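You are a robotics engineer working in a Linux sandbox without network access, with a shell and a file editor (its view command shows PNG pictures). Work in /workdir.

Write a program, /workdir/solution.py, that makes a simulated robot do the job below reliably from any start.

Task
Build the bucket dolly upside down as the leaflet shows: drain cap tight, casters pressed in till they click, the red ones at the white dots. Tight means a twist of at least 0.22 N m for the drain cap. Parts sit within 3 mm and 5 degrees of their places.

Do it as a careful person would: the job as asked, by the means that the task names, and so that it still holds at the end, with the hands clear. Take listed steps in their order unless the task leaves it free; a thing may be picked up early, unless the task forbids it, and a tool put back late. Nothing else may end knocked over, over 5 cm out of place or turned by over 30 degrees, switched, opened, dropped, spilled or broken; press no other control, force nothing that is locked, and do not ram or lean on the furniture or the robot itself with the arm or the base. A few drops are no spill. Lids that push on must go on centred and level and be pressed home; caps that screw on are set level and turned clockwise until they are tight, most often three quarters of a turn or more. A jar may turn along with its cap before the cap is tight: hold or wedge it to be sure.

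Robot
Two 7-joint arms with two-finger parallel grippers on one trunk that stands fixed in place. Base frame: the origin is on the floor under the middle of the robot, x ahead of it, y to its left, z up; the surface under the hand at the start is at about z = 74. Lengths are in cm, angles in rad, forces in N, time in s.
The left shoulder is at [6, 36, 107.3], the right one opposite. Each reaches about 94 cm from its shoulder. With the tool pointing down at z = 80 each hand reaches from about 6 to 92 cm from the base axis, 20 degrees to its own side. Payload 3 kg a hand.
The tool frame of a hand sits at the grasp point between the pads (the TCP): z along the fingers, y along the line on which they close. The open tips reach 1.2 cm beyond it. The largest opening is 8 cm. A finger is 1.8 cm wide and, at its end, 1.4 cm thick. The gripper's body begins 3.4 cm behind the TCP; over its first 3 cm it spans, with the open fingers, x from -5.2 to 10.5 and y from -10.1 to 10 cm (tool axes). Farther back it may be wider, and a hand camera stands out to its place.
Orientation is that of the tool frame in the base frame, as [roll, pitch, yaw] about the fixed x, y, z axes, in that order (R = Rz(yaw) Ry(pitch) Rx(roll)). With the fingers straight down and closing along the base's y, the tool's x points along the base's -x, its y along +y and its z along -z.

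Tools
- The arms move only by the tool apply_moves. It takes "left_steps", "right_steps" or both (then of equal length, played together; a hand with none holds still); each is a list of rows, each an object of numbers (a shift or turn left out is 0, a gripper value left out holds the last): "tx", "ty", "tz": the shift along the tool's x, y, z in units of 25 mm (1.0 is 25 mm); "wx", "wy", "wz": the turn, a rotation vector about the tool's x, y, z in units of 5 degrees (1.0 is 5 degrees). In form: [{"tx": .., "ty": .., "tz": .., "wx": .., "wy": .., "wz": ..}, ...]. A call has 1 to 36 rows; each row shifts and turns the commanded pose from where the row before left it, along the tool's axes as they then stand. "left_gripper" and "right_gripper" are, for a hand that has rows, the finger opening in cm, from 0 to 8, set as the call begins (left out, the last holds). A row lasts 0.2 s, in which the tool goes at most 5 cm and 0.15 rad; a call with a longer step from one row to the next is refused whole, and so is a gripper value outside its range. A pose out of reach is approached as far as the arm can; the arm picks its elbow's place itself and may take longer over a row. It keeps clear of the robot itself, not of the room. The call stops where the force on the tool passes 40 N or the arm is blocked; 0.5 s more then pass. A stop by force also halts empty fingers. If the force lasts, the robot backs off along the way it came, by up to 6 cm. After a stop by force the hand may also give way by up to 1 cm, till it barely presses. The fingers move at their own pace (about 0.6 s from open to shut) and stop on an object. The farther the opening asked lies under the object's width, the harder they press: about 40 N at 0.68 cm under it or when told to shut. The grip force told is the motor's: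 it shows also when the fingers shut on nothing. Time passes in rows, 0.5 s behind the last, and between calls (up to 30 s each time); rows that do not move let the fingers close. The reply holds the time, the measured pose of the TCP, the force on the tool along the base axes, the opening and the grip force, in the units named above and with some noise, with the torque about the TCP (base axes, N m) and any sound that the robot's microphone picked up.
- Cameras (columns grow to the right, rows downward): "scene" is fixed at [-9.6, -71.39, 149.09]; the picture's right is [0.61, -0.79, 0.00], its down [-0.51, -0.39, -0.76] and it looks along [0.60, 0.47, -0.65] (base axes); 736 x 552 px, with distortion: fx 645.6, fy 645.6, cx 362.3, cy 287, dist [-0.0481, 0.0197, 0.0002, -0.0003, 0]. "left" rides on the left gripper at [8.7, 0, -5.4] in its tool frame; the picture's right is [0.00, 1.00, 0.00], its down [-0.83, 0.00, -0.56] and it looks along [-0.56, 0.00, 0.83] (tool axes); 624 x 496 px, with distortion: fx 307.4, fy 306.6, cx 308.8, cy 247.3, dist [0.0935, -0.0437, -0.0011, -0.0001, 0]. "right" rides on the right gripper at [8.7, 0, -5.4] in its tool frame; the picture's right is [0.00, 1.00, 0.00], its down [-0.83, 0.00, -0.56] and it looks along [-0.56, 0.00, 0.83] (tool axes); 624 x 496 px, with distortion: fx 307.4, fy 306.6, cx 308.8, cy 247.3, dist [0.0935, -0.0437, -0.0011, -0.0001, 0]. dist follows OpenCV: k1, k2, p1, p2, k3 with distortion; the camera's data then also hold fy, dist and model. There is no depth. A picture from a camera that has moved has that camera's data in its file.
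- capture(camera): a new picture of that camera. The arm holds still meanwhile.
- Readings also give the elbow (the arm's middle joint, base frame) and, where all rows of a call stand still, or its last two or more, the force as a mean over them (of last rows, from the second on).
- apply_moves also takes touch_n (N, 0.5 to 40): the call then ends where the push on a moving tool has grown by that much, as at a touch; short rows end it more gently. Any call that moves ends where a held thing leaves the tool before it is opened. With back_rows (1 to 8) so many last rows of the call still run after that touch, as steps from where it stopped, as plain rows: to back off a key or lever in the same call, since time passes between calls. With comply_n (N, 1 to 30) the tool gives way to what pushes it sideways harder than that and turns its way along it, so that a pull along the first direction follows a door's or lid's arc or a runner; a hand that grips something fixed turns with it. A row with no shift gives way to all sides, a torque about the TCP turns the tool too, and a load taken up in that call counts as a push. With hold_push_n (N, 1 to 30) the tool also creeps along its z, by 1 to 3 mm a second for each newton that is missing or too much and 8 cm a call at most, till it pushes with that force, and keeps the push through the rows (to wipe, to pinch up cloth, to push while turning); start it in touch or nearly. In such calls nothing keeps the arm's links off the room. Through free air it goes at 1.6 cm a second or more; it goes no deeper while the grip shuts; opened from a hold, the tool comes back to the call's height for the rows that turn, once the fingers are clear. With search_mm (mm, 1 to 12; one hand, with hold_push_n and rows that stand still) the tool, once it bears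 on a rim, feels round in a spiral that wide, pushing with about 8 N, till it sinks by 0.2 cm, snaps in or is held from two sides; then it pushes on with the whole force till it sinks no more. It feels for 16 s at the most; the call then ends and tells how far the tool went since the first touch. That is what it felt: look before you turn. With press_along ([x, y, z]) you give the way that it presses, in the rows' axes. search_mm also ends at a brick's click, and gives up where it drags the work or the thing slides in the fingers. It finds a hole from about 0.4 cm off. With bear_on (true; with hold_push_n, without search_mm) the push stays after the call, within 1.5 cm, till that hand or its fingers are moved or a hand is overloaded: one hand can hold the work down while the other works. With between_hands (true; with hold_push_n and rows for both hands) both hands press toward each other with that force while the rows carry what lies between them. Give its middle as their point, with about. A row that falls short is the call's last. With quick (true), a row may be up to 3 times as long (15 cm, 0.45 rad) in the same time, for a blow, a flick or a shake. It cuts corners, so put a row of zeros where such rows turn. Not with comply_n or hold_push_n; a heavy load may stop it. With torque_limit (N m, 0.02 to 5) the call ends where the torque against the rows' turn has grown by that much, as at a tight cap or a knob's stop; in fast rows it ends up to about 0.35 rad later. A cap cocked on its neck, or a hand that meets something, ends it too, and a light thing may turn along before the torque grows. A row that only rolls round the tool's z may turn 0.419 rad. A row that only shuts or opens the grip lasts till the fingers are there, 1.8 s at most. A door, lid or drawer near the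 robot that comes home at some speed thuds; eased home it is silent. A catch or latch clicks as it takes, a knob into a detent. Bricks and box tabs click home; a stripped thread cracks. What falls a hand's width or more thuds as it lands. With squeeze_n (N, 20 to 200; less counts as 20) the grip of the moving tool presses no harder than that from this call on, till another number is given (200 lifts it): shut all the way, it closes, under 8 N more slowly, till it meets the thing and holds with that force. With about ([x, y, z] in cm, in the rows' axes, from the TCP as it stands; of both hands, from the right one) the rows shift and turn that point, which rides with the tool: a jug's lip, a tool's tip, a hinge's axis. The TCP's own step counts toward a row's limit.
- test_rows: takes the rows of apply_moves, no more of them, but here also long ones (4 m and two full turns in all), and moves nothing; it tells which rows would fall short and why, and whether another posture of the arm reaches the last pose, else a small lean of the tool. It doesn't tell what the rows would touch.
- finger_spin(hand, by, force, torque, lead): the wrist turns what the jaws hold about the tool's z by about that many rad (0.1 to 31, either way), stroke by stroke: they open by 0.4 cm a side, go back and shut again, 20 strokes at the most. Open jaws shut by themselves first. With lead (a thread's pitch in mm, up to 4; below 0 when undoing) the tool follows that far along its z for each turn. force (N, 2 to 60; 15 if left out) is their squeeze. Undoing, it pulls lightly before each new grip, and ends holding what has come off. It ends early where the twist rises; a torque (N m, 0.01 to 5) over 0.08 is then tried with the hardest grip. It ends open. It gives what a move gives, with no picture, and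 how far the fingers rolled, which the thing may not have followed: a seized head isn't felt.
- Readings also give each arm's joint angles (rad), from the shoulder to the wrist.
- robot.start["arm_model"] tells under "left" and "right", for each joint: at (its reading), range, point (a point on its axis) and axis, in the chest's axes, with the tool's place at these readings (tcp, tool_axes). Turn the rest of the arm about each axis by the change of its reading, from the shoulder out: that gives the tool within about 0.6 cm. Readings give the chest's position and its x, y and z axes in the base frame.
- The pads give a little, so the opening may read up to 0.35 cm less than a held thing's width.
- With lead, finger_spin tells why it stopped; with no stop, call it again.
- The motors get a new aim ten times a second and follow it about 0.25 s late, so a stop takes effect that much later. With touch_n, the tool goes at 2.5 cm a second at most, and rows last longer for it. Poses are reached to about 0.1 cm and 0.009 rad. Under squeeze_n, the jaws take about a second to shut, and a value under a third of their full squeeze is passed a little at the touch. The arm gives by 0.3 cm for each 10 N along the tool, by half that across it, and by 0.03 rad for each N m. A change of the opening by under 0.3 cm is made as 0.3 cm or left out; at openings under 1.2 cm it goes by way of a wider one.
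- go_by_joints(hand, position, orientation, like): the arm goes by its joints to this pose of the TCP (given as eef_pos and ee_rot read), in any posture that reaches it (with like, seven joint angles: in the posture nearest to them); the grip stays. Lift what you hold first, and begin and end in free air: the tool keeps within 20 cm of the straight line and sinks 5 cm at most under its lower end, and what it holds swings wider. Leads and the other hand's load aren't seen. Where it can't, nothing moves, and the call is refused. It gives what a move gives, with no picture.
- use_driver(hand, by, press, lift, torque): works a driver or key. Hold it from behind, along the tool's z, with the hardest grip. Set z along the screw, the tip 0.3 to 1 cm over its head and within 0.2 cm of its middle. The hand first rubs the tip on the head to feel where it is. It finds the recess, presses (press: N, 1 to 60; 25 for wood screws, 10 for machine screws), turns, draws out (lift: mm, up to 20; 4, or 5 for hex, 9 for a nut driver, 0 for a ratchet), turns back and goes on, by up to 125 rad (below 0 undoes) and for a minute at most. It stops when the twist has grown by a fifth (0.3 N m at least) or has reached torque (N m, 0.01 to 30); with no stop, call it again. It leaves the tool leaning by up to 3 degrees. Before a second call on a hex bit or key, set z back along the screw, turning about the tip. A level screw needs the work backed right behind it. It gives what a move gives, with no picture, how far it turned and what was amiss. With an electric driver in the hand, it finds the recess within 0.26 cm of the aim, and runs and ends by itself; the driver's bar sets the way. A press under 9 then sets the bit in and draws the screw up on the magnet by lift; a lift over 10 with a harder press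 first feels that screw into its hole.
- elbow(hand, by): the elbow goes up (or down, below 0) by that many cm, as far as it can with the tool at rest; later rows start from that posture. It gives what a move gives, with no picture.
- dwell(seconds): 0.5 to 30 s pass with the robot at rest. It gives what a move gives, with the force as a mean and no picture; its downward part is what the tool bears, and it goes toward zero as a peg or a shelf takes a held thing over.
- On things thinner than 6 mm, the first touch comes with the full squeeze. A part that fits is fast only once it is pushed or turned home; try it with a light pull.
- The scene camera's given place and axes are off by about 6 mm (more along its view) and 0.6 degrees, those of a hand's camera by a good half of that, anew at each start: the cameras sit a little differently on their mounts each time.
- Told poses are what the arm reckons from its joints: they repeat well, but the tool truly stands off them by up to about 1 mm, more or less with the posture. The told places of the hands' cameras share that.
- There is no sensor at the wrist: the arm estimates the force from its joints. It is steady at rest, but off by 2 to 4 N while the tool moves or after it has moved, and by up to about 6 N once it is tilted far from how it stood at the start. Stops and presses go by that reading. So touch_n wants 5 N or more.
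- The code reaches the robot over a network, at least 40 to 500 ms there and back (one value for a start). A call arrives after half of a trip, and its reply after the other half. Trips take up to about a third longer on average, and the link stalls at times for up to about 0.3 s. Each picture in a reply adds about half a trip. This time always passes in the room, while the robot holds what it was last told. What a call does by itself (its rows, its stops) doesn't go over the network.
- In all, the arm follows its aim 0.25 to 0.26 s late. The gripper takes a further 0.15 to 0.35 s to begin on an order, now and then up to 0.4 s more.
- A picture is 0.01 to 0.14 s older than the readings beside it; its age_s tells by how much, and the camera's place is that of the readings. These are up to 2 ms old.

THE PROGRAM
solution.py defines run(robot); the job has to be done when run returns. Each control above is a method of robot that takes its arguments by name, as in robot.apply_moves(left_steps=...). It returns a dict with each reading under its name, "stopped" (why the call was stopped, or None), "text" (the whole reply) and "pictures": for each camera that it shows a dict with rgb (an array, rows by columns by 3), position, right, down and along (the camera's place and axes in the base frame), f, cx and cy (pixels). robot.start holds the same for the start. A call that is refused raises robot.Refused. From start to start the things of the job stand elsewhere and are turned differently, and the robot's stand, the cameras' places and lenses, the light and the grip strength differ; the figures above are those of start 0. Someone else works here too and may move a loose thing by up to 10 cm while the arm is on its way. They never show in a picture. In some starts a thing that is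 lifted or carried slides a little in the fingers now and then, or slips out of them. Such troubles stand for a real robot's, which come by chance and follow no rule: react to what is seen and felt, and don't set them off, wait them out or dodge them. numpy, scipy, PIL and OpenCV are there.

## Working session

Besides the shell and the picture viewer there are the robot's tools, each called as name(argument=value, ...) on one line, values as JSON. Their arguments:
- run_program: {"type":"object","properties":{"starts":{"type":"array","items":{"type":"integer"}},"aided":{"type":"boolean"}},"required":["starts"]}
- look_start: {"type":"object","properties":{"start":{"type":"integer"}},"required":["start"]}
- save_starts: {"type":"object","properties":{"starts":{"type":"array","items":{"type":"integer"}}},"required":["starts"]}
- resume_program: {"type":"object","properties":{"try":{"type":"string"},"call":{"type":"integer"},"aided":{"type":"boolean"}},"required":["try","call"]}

Start 0 reads:
time: 0.0
left_eef_pos: [68.25, 5.28, 105.18]
left_ee_rot: [3.141, 0.0, 3.142]
left_ft_force: [0.0, 0.0, 0.0]
left_moment: [0.0, 0.0, 0.0]
left_gripper_width: 8.0
left_grip_force: 0.0
left_joint angles: [0.353, 0.476, 0.134, 1.456, -0.065, 1.213, 0.496]
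left_elbow: [26.13, 27.5, 131.6]
right_eef_pos: [43.45, -53.37, 109.54]
right_ee_rot: [-3.142, 0.0, 3.142]
right_ft_force: [0.0, 0.0, 0.0]
right_moment: [0.0, 0.0, 0.0]
right_gripper_width: 8.0
right_grip_force: 0.0
right_joint angles: [-0.407, -0.431, -0.024, 2.45, -0.01, 1.122, -0.424]
right_elbow: [0.7, -33.89, 139.49]
chest position: [0.01, 0.01, 107.3]
chest axes: [[1.0, 0.0, 0.0], [0.0, 1.0, 0.0], [0.0, 0.0, 1.0]]
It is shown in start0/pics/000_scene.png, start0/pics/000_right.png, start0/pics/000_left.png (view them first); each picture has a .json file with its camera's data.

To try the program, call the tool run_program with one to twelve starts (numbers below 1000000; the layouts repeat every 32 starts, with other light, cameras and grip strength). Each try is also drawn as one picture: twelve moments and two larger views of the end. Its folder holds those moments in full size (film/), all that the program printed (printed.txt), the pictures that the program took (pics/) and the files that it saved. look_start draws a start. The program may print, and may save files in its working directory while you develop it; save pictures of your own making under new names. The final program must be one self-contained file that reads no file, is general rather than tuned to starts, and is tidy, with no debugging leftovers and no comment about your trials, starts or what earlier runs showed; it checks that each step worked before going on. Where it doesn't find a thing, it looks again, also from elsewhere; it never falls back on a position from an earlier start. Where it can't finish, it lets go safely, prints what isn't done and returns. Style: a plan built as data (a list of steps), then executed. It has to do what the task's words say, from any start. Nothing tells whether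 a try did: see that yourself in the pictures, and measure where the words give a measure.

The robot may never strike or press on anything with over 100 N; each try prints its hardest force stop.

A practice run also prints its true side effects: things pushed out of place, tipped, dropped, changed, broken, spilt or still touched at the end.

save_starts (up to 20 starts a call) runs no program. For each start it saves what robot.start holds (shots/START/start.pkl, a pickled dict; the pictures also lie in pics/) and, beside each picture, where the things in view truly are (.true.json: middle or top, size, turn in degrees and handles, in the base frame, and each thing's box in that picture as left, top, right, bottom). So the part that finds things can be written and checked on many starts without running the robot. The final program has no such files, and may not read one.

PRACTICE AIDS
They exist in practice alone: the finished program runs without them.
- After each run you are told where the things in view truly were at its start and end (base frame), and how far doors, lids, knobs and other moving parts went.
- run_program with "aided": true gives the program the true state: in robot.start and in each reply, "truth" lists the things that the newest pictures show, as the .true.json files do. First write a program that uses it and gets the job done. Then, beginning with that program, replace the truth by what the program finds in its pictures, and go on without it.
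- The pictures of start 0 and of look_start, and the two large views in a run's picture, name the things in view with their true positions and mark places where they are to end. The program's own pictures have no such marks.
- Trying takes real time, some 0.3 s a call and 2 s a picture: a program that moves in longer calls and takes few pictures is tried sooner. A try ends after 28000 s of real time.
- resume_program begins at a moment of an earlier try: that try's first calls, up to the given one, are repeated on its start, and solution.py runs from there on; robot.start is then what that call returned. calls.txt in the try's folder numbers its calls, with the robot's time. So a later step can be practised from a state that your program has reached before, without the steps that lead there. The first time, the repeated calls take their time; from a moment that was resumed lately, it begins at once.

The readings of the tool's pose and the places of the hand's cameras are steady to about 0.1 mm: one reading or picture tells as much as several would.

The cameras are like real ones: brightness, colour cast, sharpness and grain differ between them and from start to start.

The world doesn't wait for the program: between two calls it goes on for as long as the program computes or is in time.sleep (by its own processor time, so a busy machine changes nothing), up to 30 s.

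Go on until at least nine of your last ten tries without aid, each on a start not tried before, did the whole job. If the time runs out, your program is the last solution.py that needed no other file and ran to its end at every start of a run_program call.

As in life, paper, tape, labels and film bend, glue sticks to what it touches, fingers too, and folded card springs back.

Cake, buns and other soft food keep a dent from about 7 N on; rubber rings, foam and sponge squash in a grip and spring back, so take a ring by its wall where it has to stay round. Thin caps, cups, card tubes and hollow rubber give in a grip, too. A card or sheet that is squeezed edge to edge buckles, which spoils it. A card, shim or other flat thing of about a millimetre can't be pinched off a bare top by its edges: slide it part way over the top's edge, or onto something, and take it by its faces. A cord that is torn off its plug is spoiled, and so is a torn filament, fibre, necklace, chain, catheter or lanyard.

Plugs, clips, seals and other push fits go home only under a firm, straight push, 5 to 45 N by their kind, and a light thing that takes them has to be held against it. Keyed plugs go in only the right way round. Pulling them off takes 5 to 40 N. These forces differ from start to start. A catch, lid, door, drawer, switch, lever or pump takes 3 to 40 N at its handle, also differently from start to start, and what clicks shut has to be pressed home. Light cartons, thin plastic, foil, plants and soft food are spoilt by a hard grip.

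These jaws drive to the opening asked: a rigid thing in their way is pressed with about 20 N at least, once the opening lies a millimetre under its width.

```bash
cd /workdir; ls -laR . | head -50; cat start0/pics/*.json; nproc; free -g; python3 -c "import cv2, scipy, numpy; print(cv2.__version__, scipy.__version__, numpy.__version__)"
```

```text
.:
total 16
drwxr-xr-x  4 agent agent 4096 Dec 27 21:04 .
drwxr-xr-x 22 root  root  4096 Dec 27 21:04 ..
drwxr-xr-x  2 agent agent 4096 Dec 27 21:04 pics
drwxr-xr-x  3 agent agent 4096 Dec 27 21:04 start0

./pics:
total 8
drwxr-xr-x 2 agent agent 4096 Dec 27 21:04 .
drwxr-xr-x 4 agent agent 4096 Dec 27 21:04 ..

./start0:
total 12
drwxr-xr-x 3 agent agent 4096 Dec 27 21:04 .
drwxr-xr-x 4 agent agent 4096 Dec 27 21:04 ..
drwxr-xr-x 2 agent agent 4096 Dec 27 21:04 pics

./start0/pics:
total 1372
drwxr-xr-x 2 agent agent   4096 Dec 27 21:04 .
drwxr-xr-x 3 agent agent   4096 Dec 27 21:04 ..
-rw-r--r-- 1 agent agent    273 Jan  1  1970 000_left.json
-rw-r--r-- 1 agent agent 389236 Jan  1  1970 000_left.png
-rw-r--r-- 1 agent agent    269 Jan  1  1970 000_right.json
-rw-r--r-- 1 agent agent 422100 Jan  1  1970 000_right.png
-rw-r--r-- 1 agent agent    274 Jan  1  1970 000_scene.json
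-rw-r--r-- 1 agent agent 562707 Jan  1  1970 000_scene.png
{"position": [59.63, 5.38, 110.56], "right": [0.0011, 1.0, -0.0007], "down": [0.8275, -0.0006, 0.5615], "along": [0.5615, -0.0012, -0.8275], "f": 307.4, "cx": 308.8, "cy": 247.3, "fy": 306.6, "dist": [0.0935, -0.0437, -0.0011, -0.0001, 0], "model": "radial", "age_s": 0.04}{"position": [34.8, -53.41, 114.88], "right": [0.002, 1.0, -0.0], "down": [0.827, -0.0017, 0.5623], "along": [0.5623, -0.0012, -0.827], "f": 307.4, "cx": 308.8, "cy": 247.3, "fy": 306.6, "dist": [0.0935, -0.0437, -0.0011, -0.0001, 0], "model": "radial", "age_s": 0.028}{"position": [-9.6, -71.39, 149.09], "right": [0.6101, -0.7923, 0.0], "down": [-0.512, -0.3943, -0.7631], "along": [0.6047, 0.4656, -0.6462], "f": 645.6, "cx": 362.3, "cy": 287.0, "fy": 645.6, "dist": [-0.0481, 0.0197, 0.0002, -0.0003, 0], "model": "radial", "age_s": 0.025}2
               total        used        free      shared  buff/cache   available
Mem:               3           0           3           0           0           3
Swap:              0           0           0
4.12.0 1.16.1 2.3.5
```

View /workdir/start0/pics/000_scene.png

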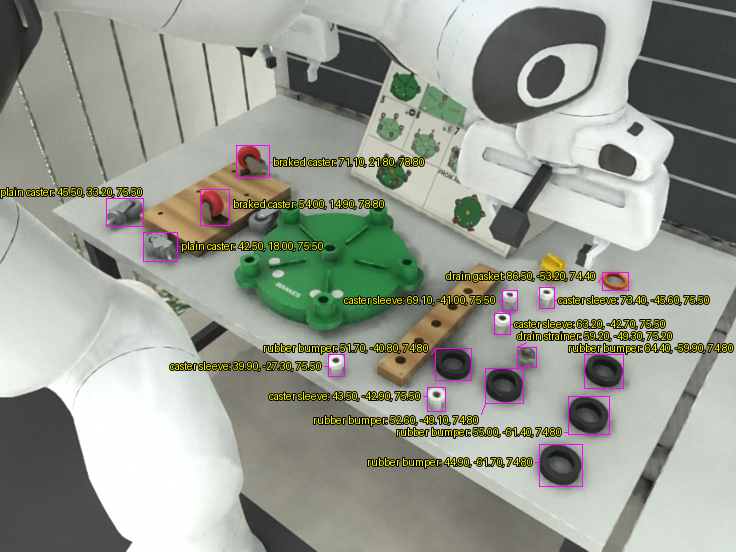

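View /workdir/start0/pics/000_right.png

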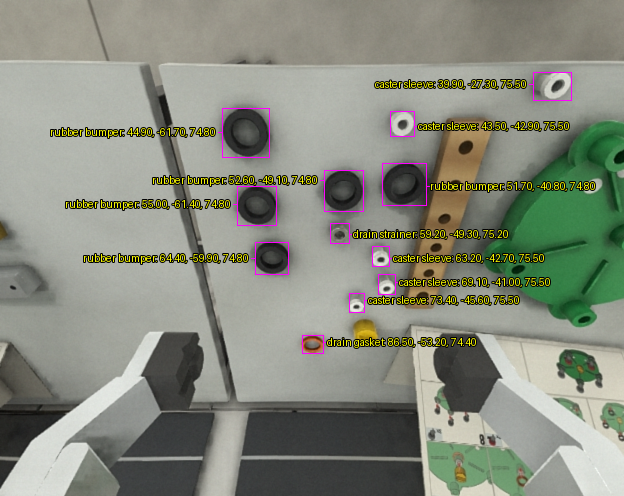

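View /workdir/start0/pics/000_left.png

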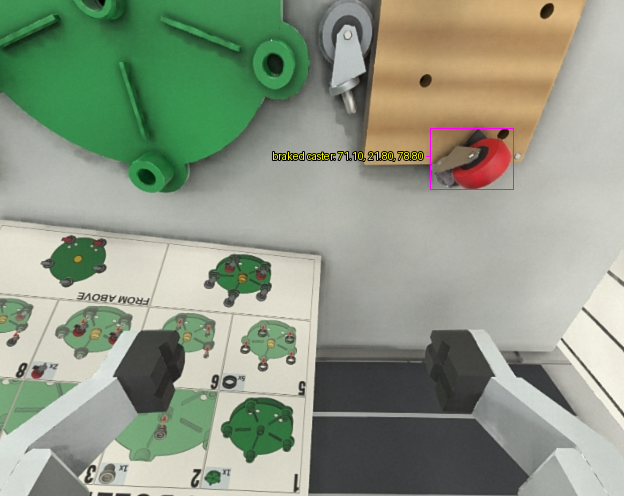

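save_starts(starts=[0,1,2,3,4,5,6,7,8,9,10,11,12,13,14,15])

```text
shots/0: start.pkl, pics/000_scene.true.json, pics/000_right.true.json, pics/000_left.true.json
shots/1: start.pkl, pics/000_scene.true.json, pics/000_right.true.json, pics/000_left.true.json
shots/2: start.pkl, pics/000_scene.true.json, pics/000_right.true.json, pics/000_left.true.json
shots/3: start.pkl, pics/000_scene.true.json, pics/000_right.true.json, pics/000_left.true.json
shots/4: start.pkl, pics/000_scene.true.json, pics/000_right.true.json, pics/000_left.true.json
shots/5: start.pkl, pics/000_scene.true.json, pics/000_right.true.json, pics/000_left.true.json
shots/6: start.pkl, pics/000_scene.true.json, pics/000_right.true.json, pics/000_left.true.json
shots/7: start.pkl, pics/000_scene.true.json, pics/000_right.true.json, pics/000_left.true.json
shots/8: start.pkl, pics/000_scene.true.json, pics/000_right.true.json, pics/000_left.true.json
shots/9: start.pkl, pics/000_scene.true.json, pics/000_right.true.json, pics/000_left.true.json
shots/10: start.pkl, pics/000_scene.true.json, pics/000_right.true.json, pics/000_left.true.json
shots/11: start.pkl, pics/000_scene.true.json, pics/000_right.true.json, pics/000_left.true.json
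shots/12: start.pkl, pics/000_scene.true.json, pics/000_right.true.json, pics/000_left.true.json
shots/13: start.pkl, pics/000_scene.true.json, pics/000_right.true.json, pics/000_left.true.json
shots/14: start.pkl, pics/000_scene.true.json, pics/000_right.true.json, pics/000_left.true.json
shots/15: start.pkl, pics/000_scene.true.json, pics/000_right.true.json, pics/000_left.true.json
```

```bash
cd /workdir; ls -R shots/0; cat shots/0/pics/000_scene.true.json; echo; python3 -c "
import pickle
d=pickle.load(open('shots/0/start.pkl','rb'))
for k,v in d.items():
    if k=='pictures':
        for c,p in v.items(): print(c,{a:(b if a!='rgb' else b.shape) for a,b in p.items()})
    else: print(k,repr(v))
"
```

```text
shots/0:
pics
start.pkl

shots/0/pics:
000_left.json
000_left.png
000_left.true.json
000_right.json
000_right.png
000_right.true.json
000_scene.json
000_scene.png
000_scene.true.json
{"time_s": 0.0, "things": [{"name": "rubber bumper", "centre": [64.4, -59.9, 74.8], "size": [5.4, 5.4, 1.6], "yaw": 141.0, "tilt": 0, "foot_top_z": [74.0, 75.6], "box": [584, 354, 623, 388]}, {"name": "caster sleeve", "centre": [63.2, -42.7, 75.5], "size": [2.5, 2.4, 3.0], "yaw": 51.0, "tilt": 0, "foot_top_z": [74.0, 77.0], "box": [494, 313, 510, 334]}, {"name": "rubber bumper", "centre": [52.6, -49.1, 74.8], "size": [5.4, 5.4, 1.6], "yaw": 168.0, "tilt": 0, "foot_top_z": [74.0, 75.6], "box": [485, 368, 523, 403]}, {"name": "caster sleeve", "centre": [73.4, -45.6, 75.5], "size": [2.5, 2.4, 3.0], "yaw": 144.0, "tilt": 0, "foot_top_z": [74.0, 77.0], "box": [539, 287, 554, 308]}, {"name": "rubber bumper", "centre": [51.7, -40.8, 74.8], "size": [5.4, 5.4, 1.6], "yaw": -10.0, "tilt": 0, "foot_top_z": [74.0, 75.6], "box": [435, 348, 471, 380]}, {"name": "caster sleeve", "centre": [43.5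, -42.9, 75.5], "size": [2.5, 2.4, 3.0], "yaw": -46.0, "tilt": 0, "foot_top_z": [74.0, 77.0], "box": [427, 387, 445, 411]}, {"name": "rubber bumper", "centre": [44.9, -61.7, 74.8], "size": [5.4, 5.4, 1.6], "yaw": -59.0, "tilt": 0, "foot_top_z": [74.0, 75.6], "box": [539, 444, 582, 486]}, {"name": "caster sleeve", "centre": [39.9, -27.3, 75.5], "size": [2.5, 2.4, 3.0], "yaw": 163.0, "tilt": 0, "foot_top_z": [74.0, 77.0], "box": [328, 354, 344, 376]}, {"name": "rubber bumper", "centre": [55.0, -61.4, 74.8], "size": [5.4, 5.4, 1.6], "yaw": -62.0, "tilt": 0, "foot_top_z": [74.0, 75.6], "box": [568, 396, 609, 434]}, {"name": "caster sleeve", "centre": [69.1, -41.0, 75.5], "size": [2.5, 2.4, 3.0], "yaw": 92.0, "tilt": 0, "foot_top_z": [74.0, 77.0], "box": [502, 290, 517, 310]}, {"name": "drain strainer", "centre": [59.2, -49.3, 75.2], "size": [2.7, 2.6, 2.3], "yaw": 113.0, "tilt": 0, "foot_top_z": [74.0, 76.3], "box": [517, 347, 536, 367]}, {"name": "drain gasket", "centre": [86.5, -53.2, 74.4], "size": [4.4, 4.4, 0.8], "yaw": -100.0, "tilt": 0, "foot_top_z": [74.0, 74.8], "box": [602, 272, 628, 290]}, {"name": "plain caster", "centre": [42.5, 18.0, 75.5], "size": [5.5, 3.0, 8.9], "yaw": 151.0, "tilt": 91, "foot_top_z": [73.8, 77.1], "box": [143, 232, 177, 261]}, {"name": "plain caster", "centre": [45.5, 33.2, 75.5], "size": [5.5, 3.0, 8.9], "yaw": -65.0, "tilt": 91, "foot_top_z": [73.8, 77.1], "box": [106, 198, 143, 226]}, {"name": "braked caster", "centre": [54.0, 14.9, 78.8], "size": [6.1, 3.0, 8.9], "yaw": -90.0, "tilt": 0, "foot_top_z": [74.4, 83.3], "box": [200, 189, 229, 225]}, {"name": "braked caster", "centre": [71.1, 21.8, 78.8], "size": [6.1, 3.0, 8.9], "yaw": 140.0, "tilt": 14, "foot_top_z": [73.7, 83.8], "box": [236, 145, 269, 177]}]}
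stopped None
text 'time: 0.0\nleft_eef_pos: [68.25, 5.28, 105.18]\nleft_ee_rot: [3.141, 0.0, 3.142]\nleft_ft_force: [0.0, 0.0, 0.0]\nleft_moment: [0.0, 0.0, 0.0]\nleft_gripper_width: 8.0\nleft_grip_force: 0.0\nleft_joint angles: [0.353, 0.476, 0.134, 1.456, -0.065, 1.213, 0.496]\nleft_elbow: [26.13, 27.5, 131.6]\nright_eef_pos: [43.45, -53.37, 109.54]\nright_ee_rot: [-3.142, 0.0, 3.142]\nright_ft_force: [0.0, 0.0, 0.0]\nright_moment: [0.0, 0.0, 0.0]\nright_gripper_width: 8.0\nright_grip_force: 0.0\nright_joint angles: [-0.407, -0.431, -0.024, 2.45, -0.01, 1.122, -0.424]\nright_elbow: [0.7, -33.89, 139.49]\nchest position: [0.01, 0.01, 107.3]\nchest axes: [[1.0, 0.0, 0.0], [0.0, 1.0, 0.0], [0.0, 0.0, 1.0]]'
time 0.0
left_eef_pos [68.25, 5.28, 105.18]
left_ee_rot [3.141, 0.0, 3.142]
left_ft_force [0.0, 0.0, 0.0]
left_moment [0.0, 0.0, 0.0]
left_gripper_width 8.0
left_grip_force 0.0
left_joint angles [0.353, 0.476, 0.134, 1.456, -0.065, 1.213, 0.496]
left_elbow [26.13, 27.5, 131.6]
right_eef_pos [43.45, -53.37, 109.54]
right_ee_rot [-3.142, 0.0, 3.142]
right_ft_force [0.0, 0.0, 0.0]
right_moment [0.0, 0.0, 0.0]
right_gripper_width 8.0
right_grip_force 0.0
right_joint angles [-0.407, -0.431, -0.024, 2.45, -0.01, 1.122, -0.424]
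right_elbow [0.7, -33.89, 139.49]
chest position [0.01, 0.01, 107.3]
chest axes [[1.0, 0.0, 0.0], [0.0, 1.0, 0.0], [0.0, 0.0, 1.0]]
scene {'position': array([ -9.6 , -71.39, 149.09]), 'right': array([ 0.6101, -0.7923,  0.    ]), 'down': array([-0.512 , -0.3943, -0.7631]), 'along': array([ 0.6047,  0.4656, -0.6462]), 'f': 645.6, 'cx': 362.3, 'cy': 287.0, 'fy': 645.6, 'dist': array([-0.0481,  0.0197,  0.0002, -0.0003,  0.    ]), 'model': 'radial', 'age_s': 0.025, 'rgb': (552, 736, 3)}
right {'position': array([ 34.8 , -53.41, 114.88]), 'right': array([ 0.002,  1.   , -0.   ]), 'down': array([ 0.827 , -0.0017,  0.5623]), 'along': array([ 0.5623, -0.0012, -0.827 ]), 'f': 307.4, 'cx': 308.8, 'cy': 247.3, 'fy': 306.6, 'dist': array([ 0.0935, -0.0437, -0.0011, -0.0001,  0.    ]), 'model': 'radial', 'age_s': 0.028, 'rgb': (496, 624, 3)}
left {'position': array([ 59.63,   5.38, 110.56]), 'right': array([ 1.1e-03,  1.0e+00, -7.0e-04]), 'down': array([ 8.275e-01, -6.000e-04,  5.615e-01]), 'along': array([ 0.5615, -0.0012, -0.8275]), 'f': 307.4, 'cx': 308.8, 'cy': 247.3, 'fy': 306.6, 'dist': array([ 0.0935, -0.0437, -0.0011, -0.0001,  0.    ]), 'model': 'radial', 'age_s': 0.04, 'rgb': (496, 624, 3)}
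arm_model {'left': {'at': [0.35186, 0.47735, 0.13491, 1.45578, -0.06528, 1.21318, 0.49532], 'range': [[-2.86234, 2.86234], [-1.72788, 1.72788], [-2.86234, 2.86234], [0.10472, 3.03687], [-2.86234, 2.86234], [-0.57596, 3.12414], [-3.64774, 2.07694]], 'point': [[6.0, 36.0, 0.0], [6.0, 36.0, 0.0], [19.63, 31.0, 28.07], [26.06, 27.45, 24.31], [60.51, 9.48, 18.57], [60.51, 9.48, 18.57], [68.25, 5.29, 7.87]], 'axis': [[0.0, 0.0, -1.0], [0.3447, 0.9387, 0.0], [-0.4313, 0.1583, -0.8882], [0.4537, 0.889, -0.0618], [-0.8242, 0.4449, 0.3503], [0.4748, 0.8801, -0.0007], [0.0007, 0.0005, 1.0]], 'slides': [False, False, False, False, False, False, False], 'tcp': [68.24, 5.29, -2.13], 'tool_axes': [[-1.0, -0.0007, 0.0007], [-0.0007, 1.0, -0.0005], [-0.0007, -0.0005, -1.0]]}, 'right': {'at': [-0.40684, -0.4311, -0.02496, 2.45027, -0.01117, 1.12207, -0.42429], 'range': [[-2.86234, 2.86234], [-1.72788, 1.72788], [-2.86234, 2.86234], [0.10472, 3.03687], [-2.86234, 2.86234], [-0.57596, 3.12414], [-3.64774, 2.07694]], 'point': [[6.0, -36.0, 0.0], [6.0, -36.0, 0.0], [-6.13, -30.77, 28.71], [0.67, -33.93, 32.16], [35.43, -49.74, 22.94], [35.43, -49.74, 22.94], [43.45, -53.37, 12.24]], 'axis': [[0.0, 0.0, 1.0], [0.3958, 0.9184, 0.0], [-0.3837, 0.1654, 0.9085], [0.4164, 0.9091, 0.0104], [0.8211, -0.3712, -0.4336], [0.412, 0.9112, 0.0003], [0.0003, 0.0002, -1.0]], 'slides': [False, False, False, False, False, False, False], 'tcp': [43.45, -53.36, 2.24], 'tool_axes': [[-1.0, 0.0003, -0.0003], [0.0003, 1.0, 0.0002], [0.0003, 0.0002, -1.0]]}}
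```

save_starts(starts=[16,17,18,19,20,21,22,23,24,25,26,27,28,29,30,31])

```text
shots/16: start.pkl, pics/000_scene.true.json, pics/000_right.true.json, pics/000_left.true.json
shots/17: start.pkl, pics/000_scene.true.json, pics/000_right.true.json, pics/000_left.true.json
shots/18: start.pkl, pics/000_scene.true.json, pics/000_right.true.json, pics/000_left.true.json
shots/19: start.pkl, pics/000_scene.true.json, pics/000_right.true.json, pics/000_left.true.json
shots/20: start.pkl, pics/000_scene.true.json, pics/000_right.true.json, pics/000_left.true.json
shots/21: start.pkl, pics/000_scene.true.json, pics/000_right.true.json, pics/000_left.true.json
shots/22: start.pkl, pics/000_scene.true.json, pics/000_right.true.json, pics/000_left.true.json
shots/23: start.pkl, pics/000_scene.true.json, pics/000_right.true.json, pics/000_left.true.json
shots/24: start.pkl, pics/000_scene.true.json, pics/000_right.true.json, pics/000_left.true.json
shots/25: start.pkl, pics/000_scene.true.json, pics/000_right.true.json, pics/000_left.true.json
shots/26: start.pkl, pics/000_scene.true.json, pics/000_right.true.json, pics/000_left.true.json
shots/27: start.pkl, pics/000_scene.true.json, pics/000_right.true.json, pics/000_left.true.json
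shots/28: start.pkl, pics/000_scene.true.json, pics/000_right.true.json, pics/000_left.true.json
shots/29: start.pkl, pics/000_scene.true.json, pics/000_right.true.json, pics/000_left.true.json
shots/30: start.pkl, pics/000_scene.true.json, pics/000_right.true.json, pics/000_left.true.json
shots/31: start.pkl, pics/000_scene.true.json, pics/000_right.true.json, pics/000_left.true.json
```

```bash
cd /workdir; mkdir -p tmp; cat > tmp/mont.py <<'E'
import pickle, numpy as np, cv2, sys
def m(starts,cam,name,cols=2,s=1.0):
    ims=[]
    for i in starts:
        d=pickle.load(open(f'shots/{i}/start.pkl','rb'))
        im=np.ascontiguousarray(d['pictures'][cam]['rgb'][:,:,::-1])
        im=cv2.resize(im,None,fx=s,fy=s,interpolation=cv2.INTER_AREA if s<1 else cv2.INTER_CUBIC)
        cv2.putText(im,str(i),(10,30),0,1,(0,0,255),2)
        ims.append(im)
    rows=[np.hstack(ims[i:i+cols]) for i in range(0,len(ims),cols)]
    cv2.imwrite(name,np.vstack(rows))
for k in range(0,32,4):
    m(range(k,k+4),'scene',f'tmp/scene_{k}.png')
E
python3 tmp/mont.py
```

```text
(no output)
```

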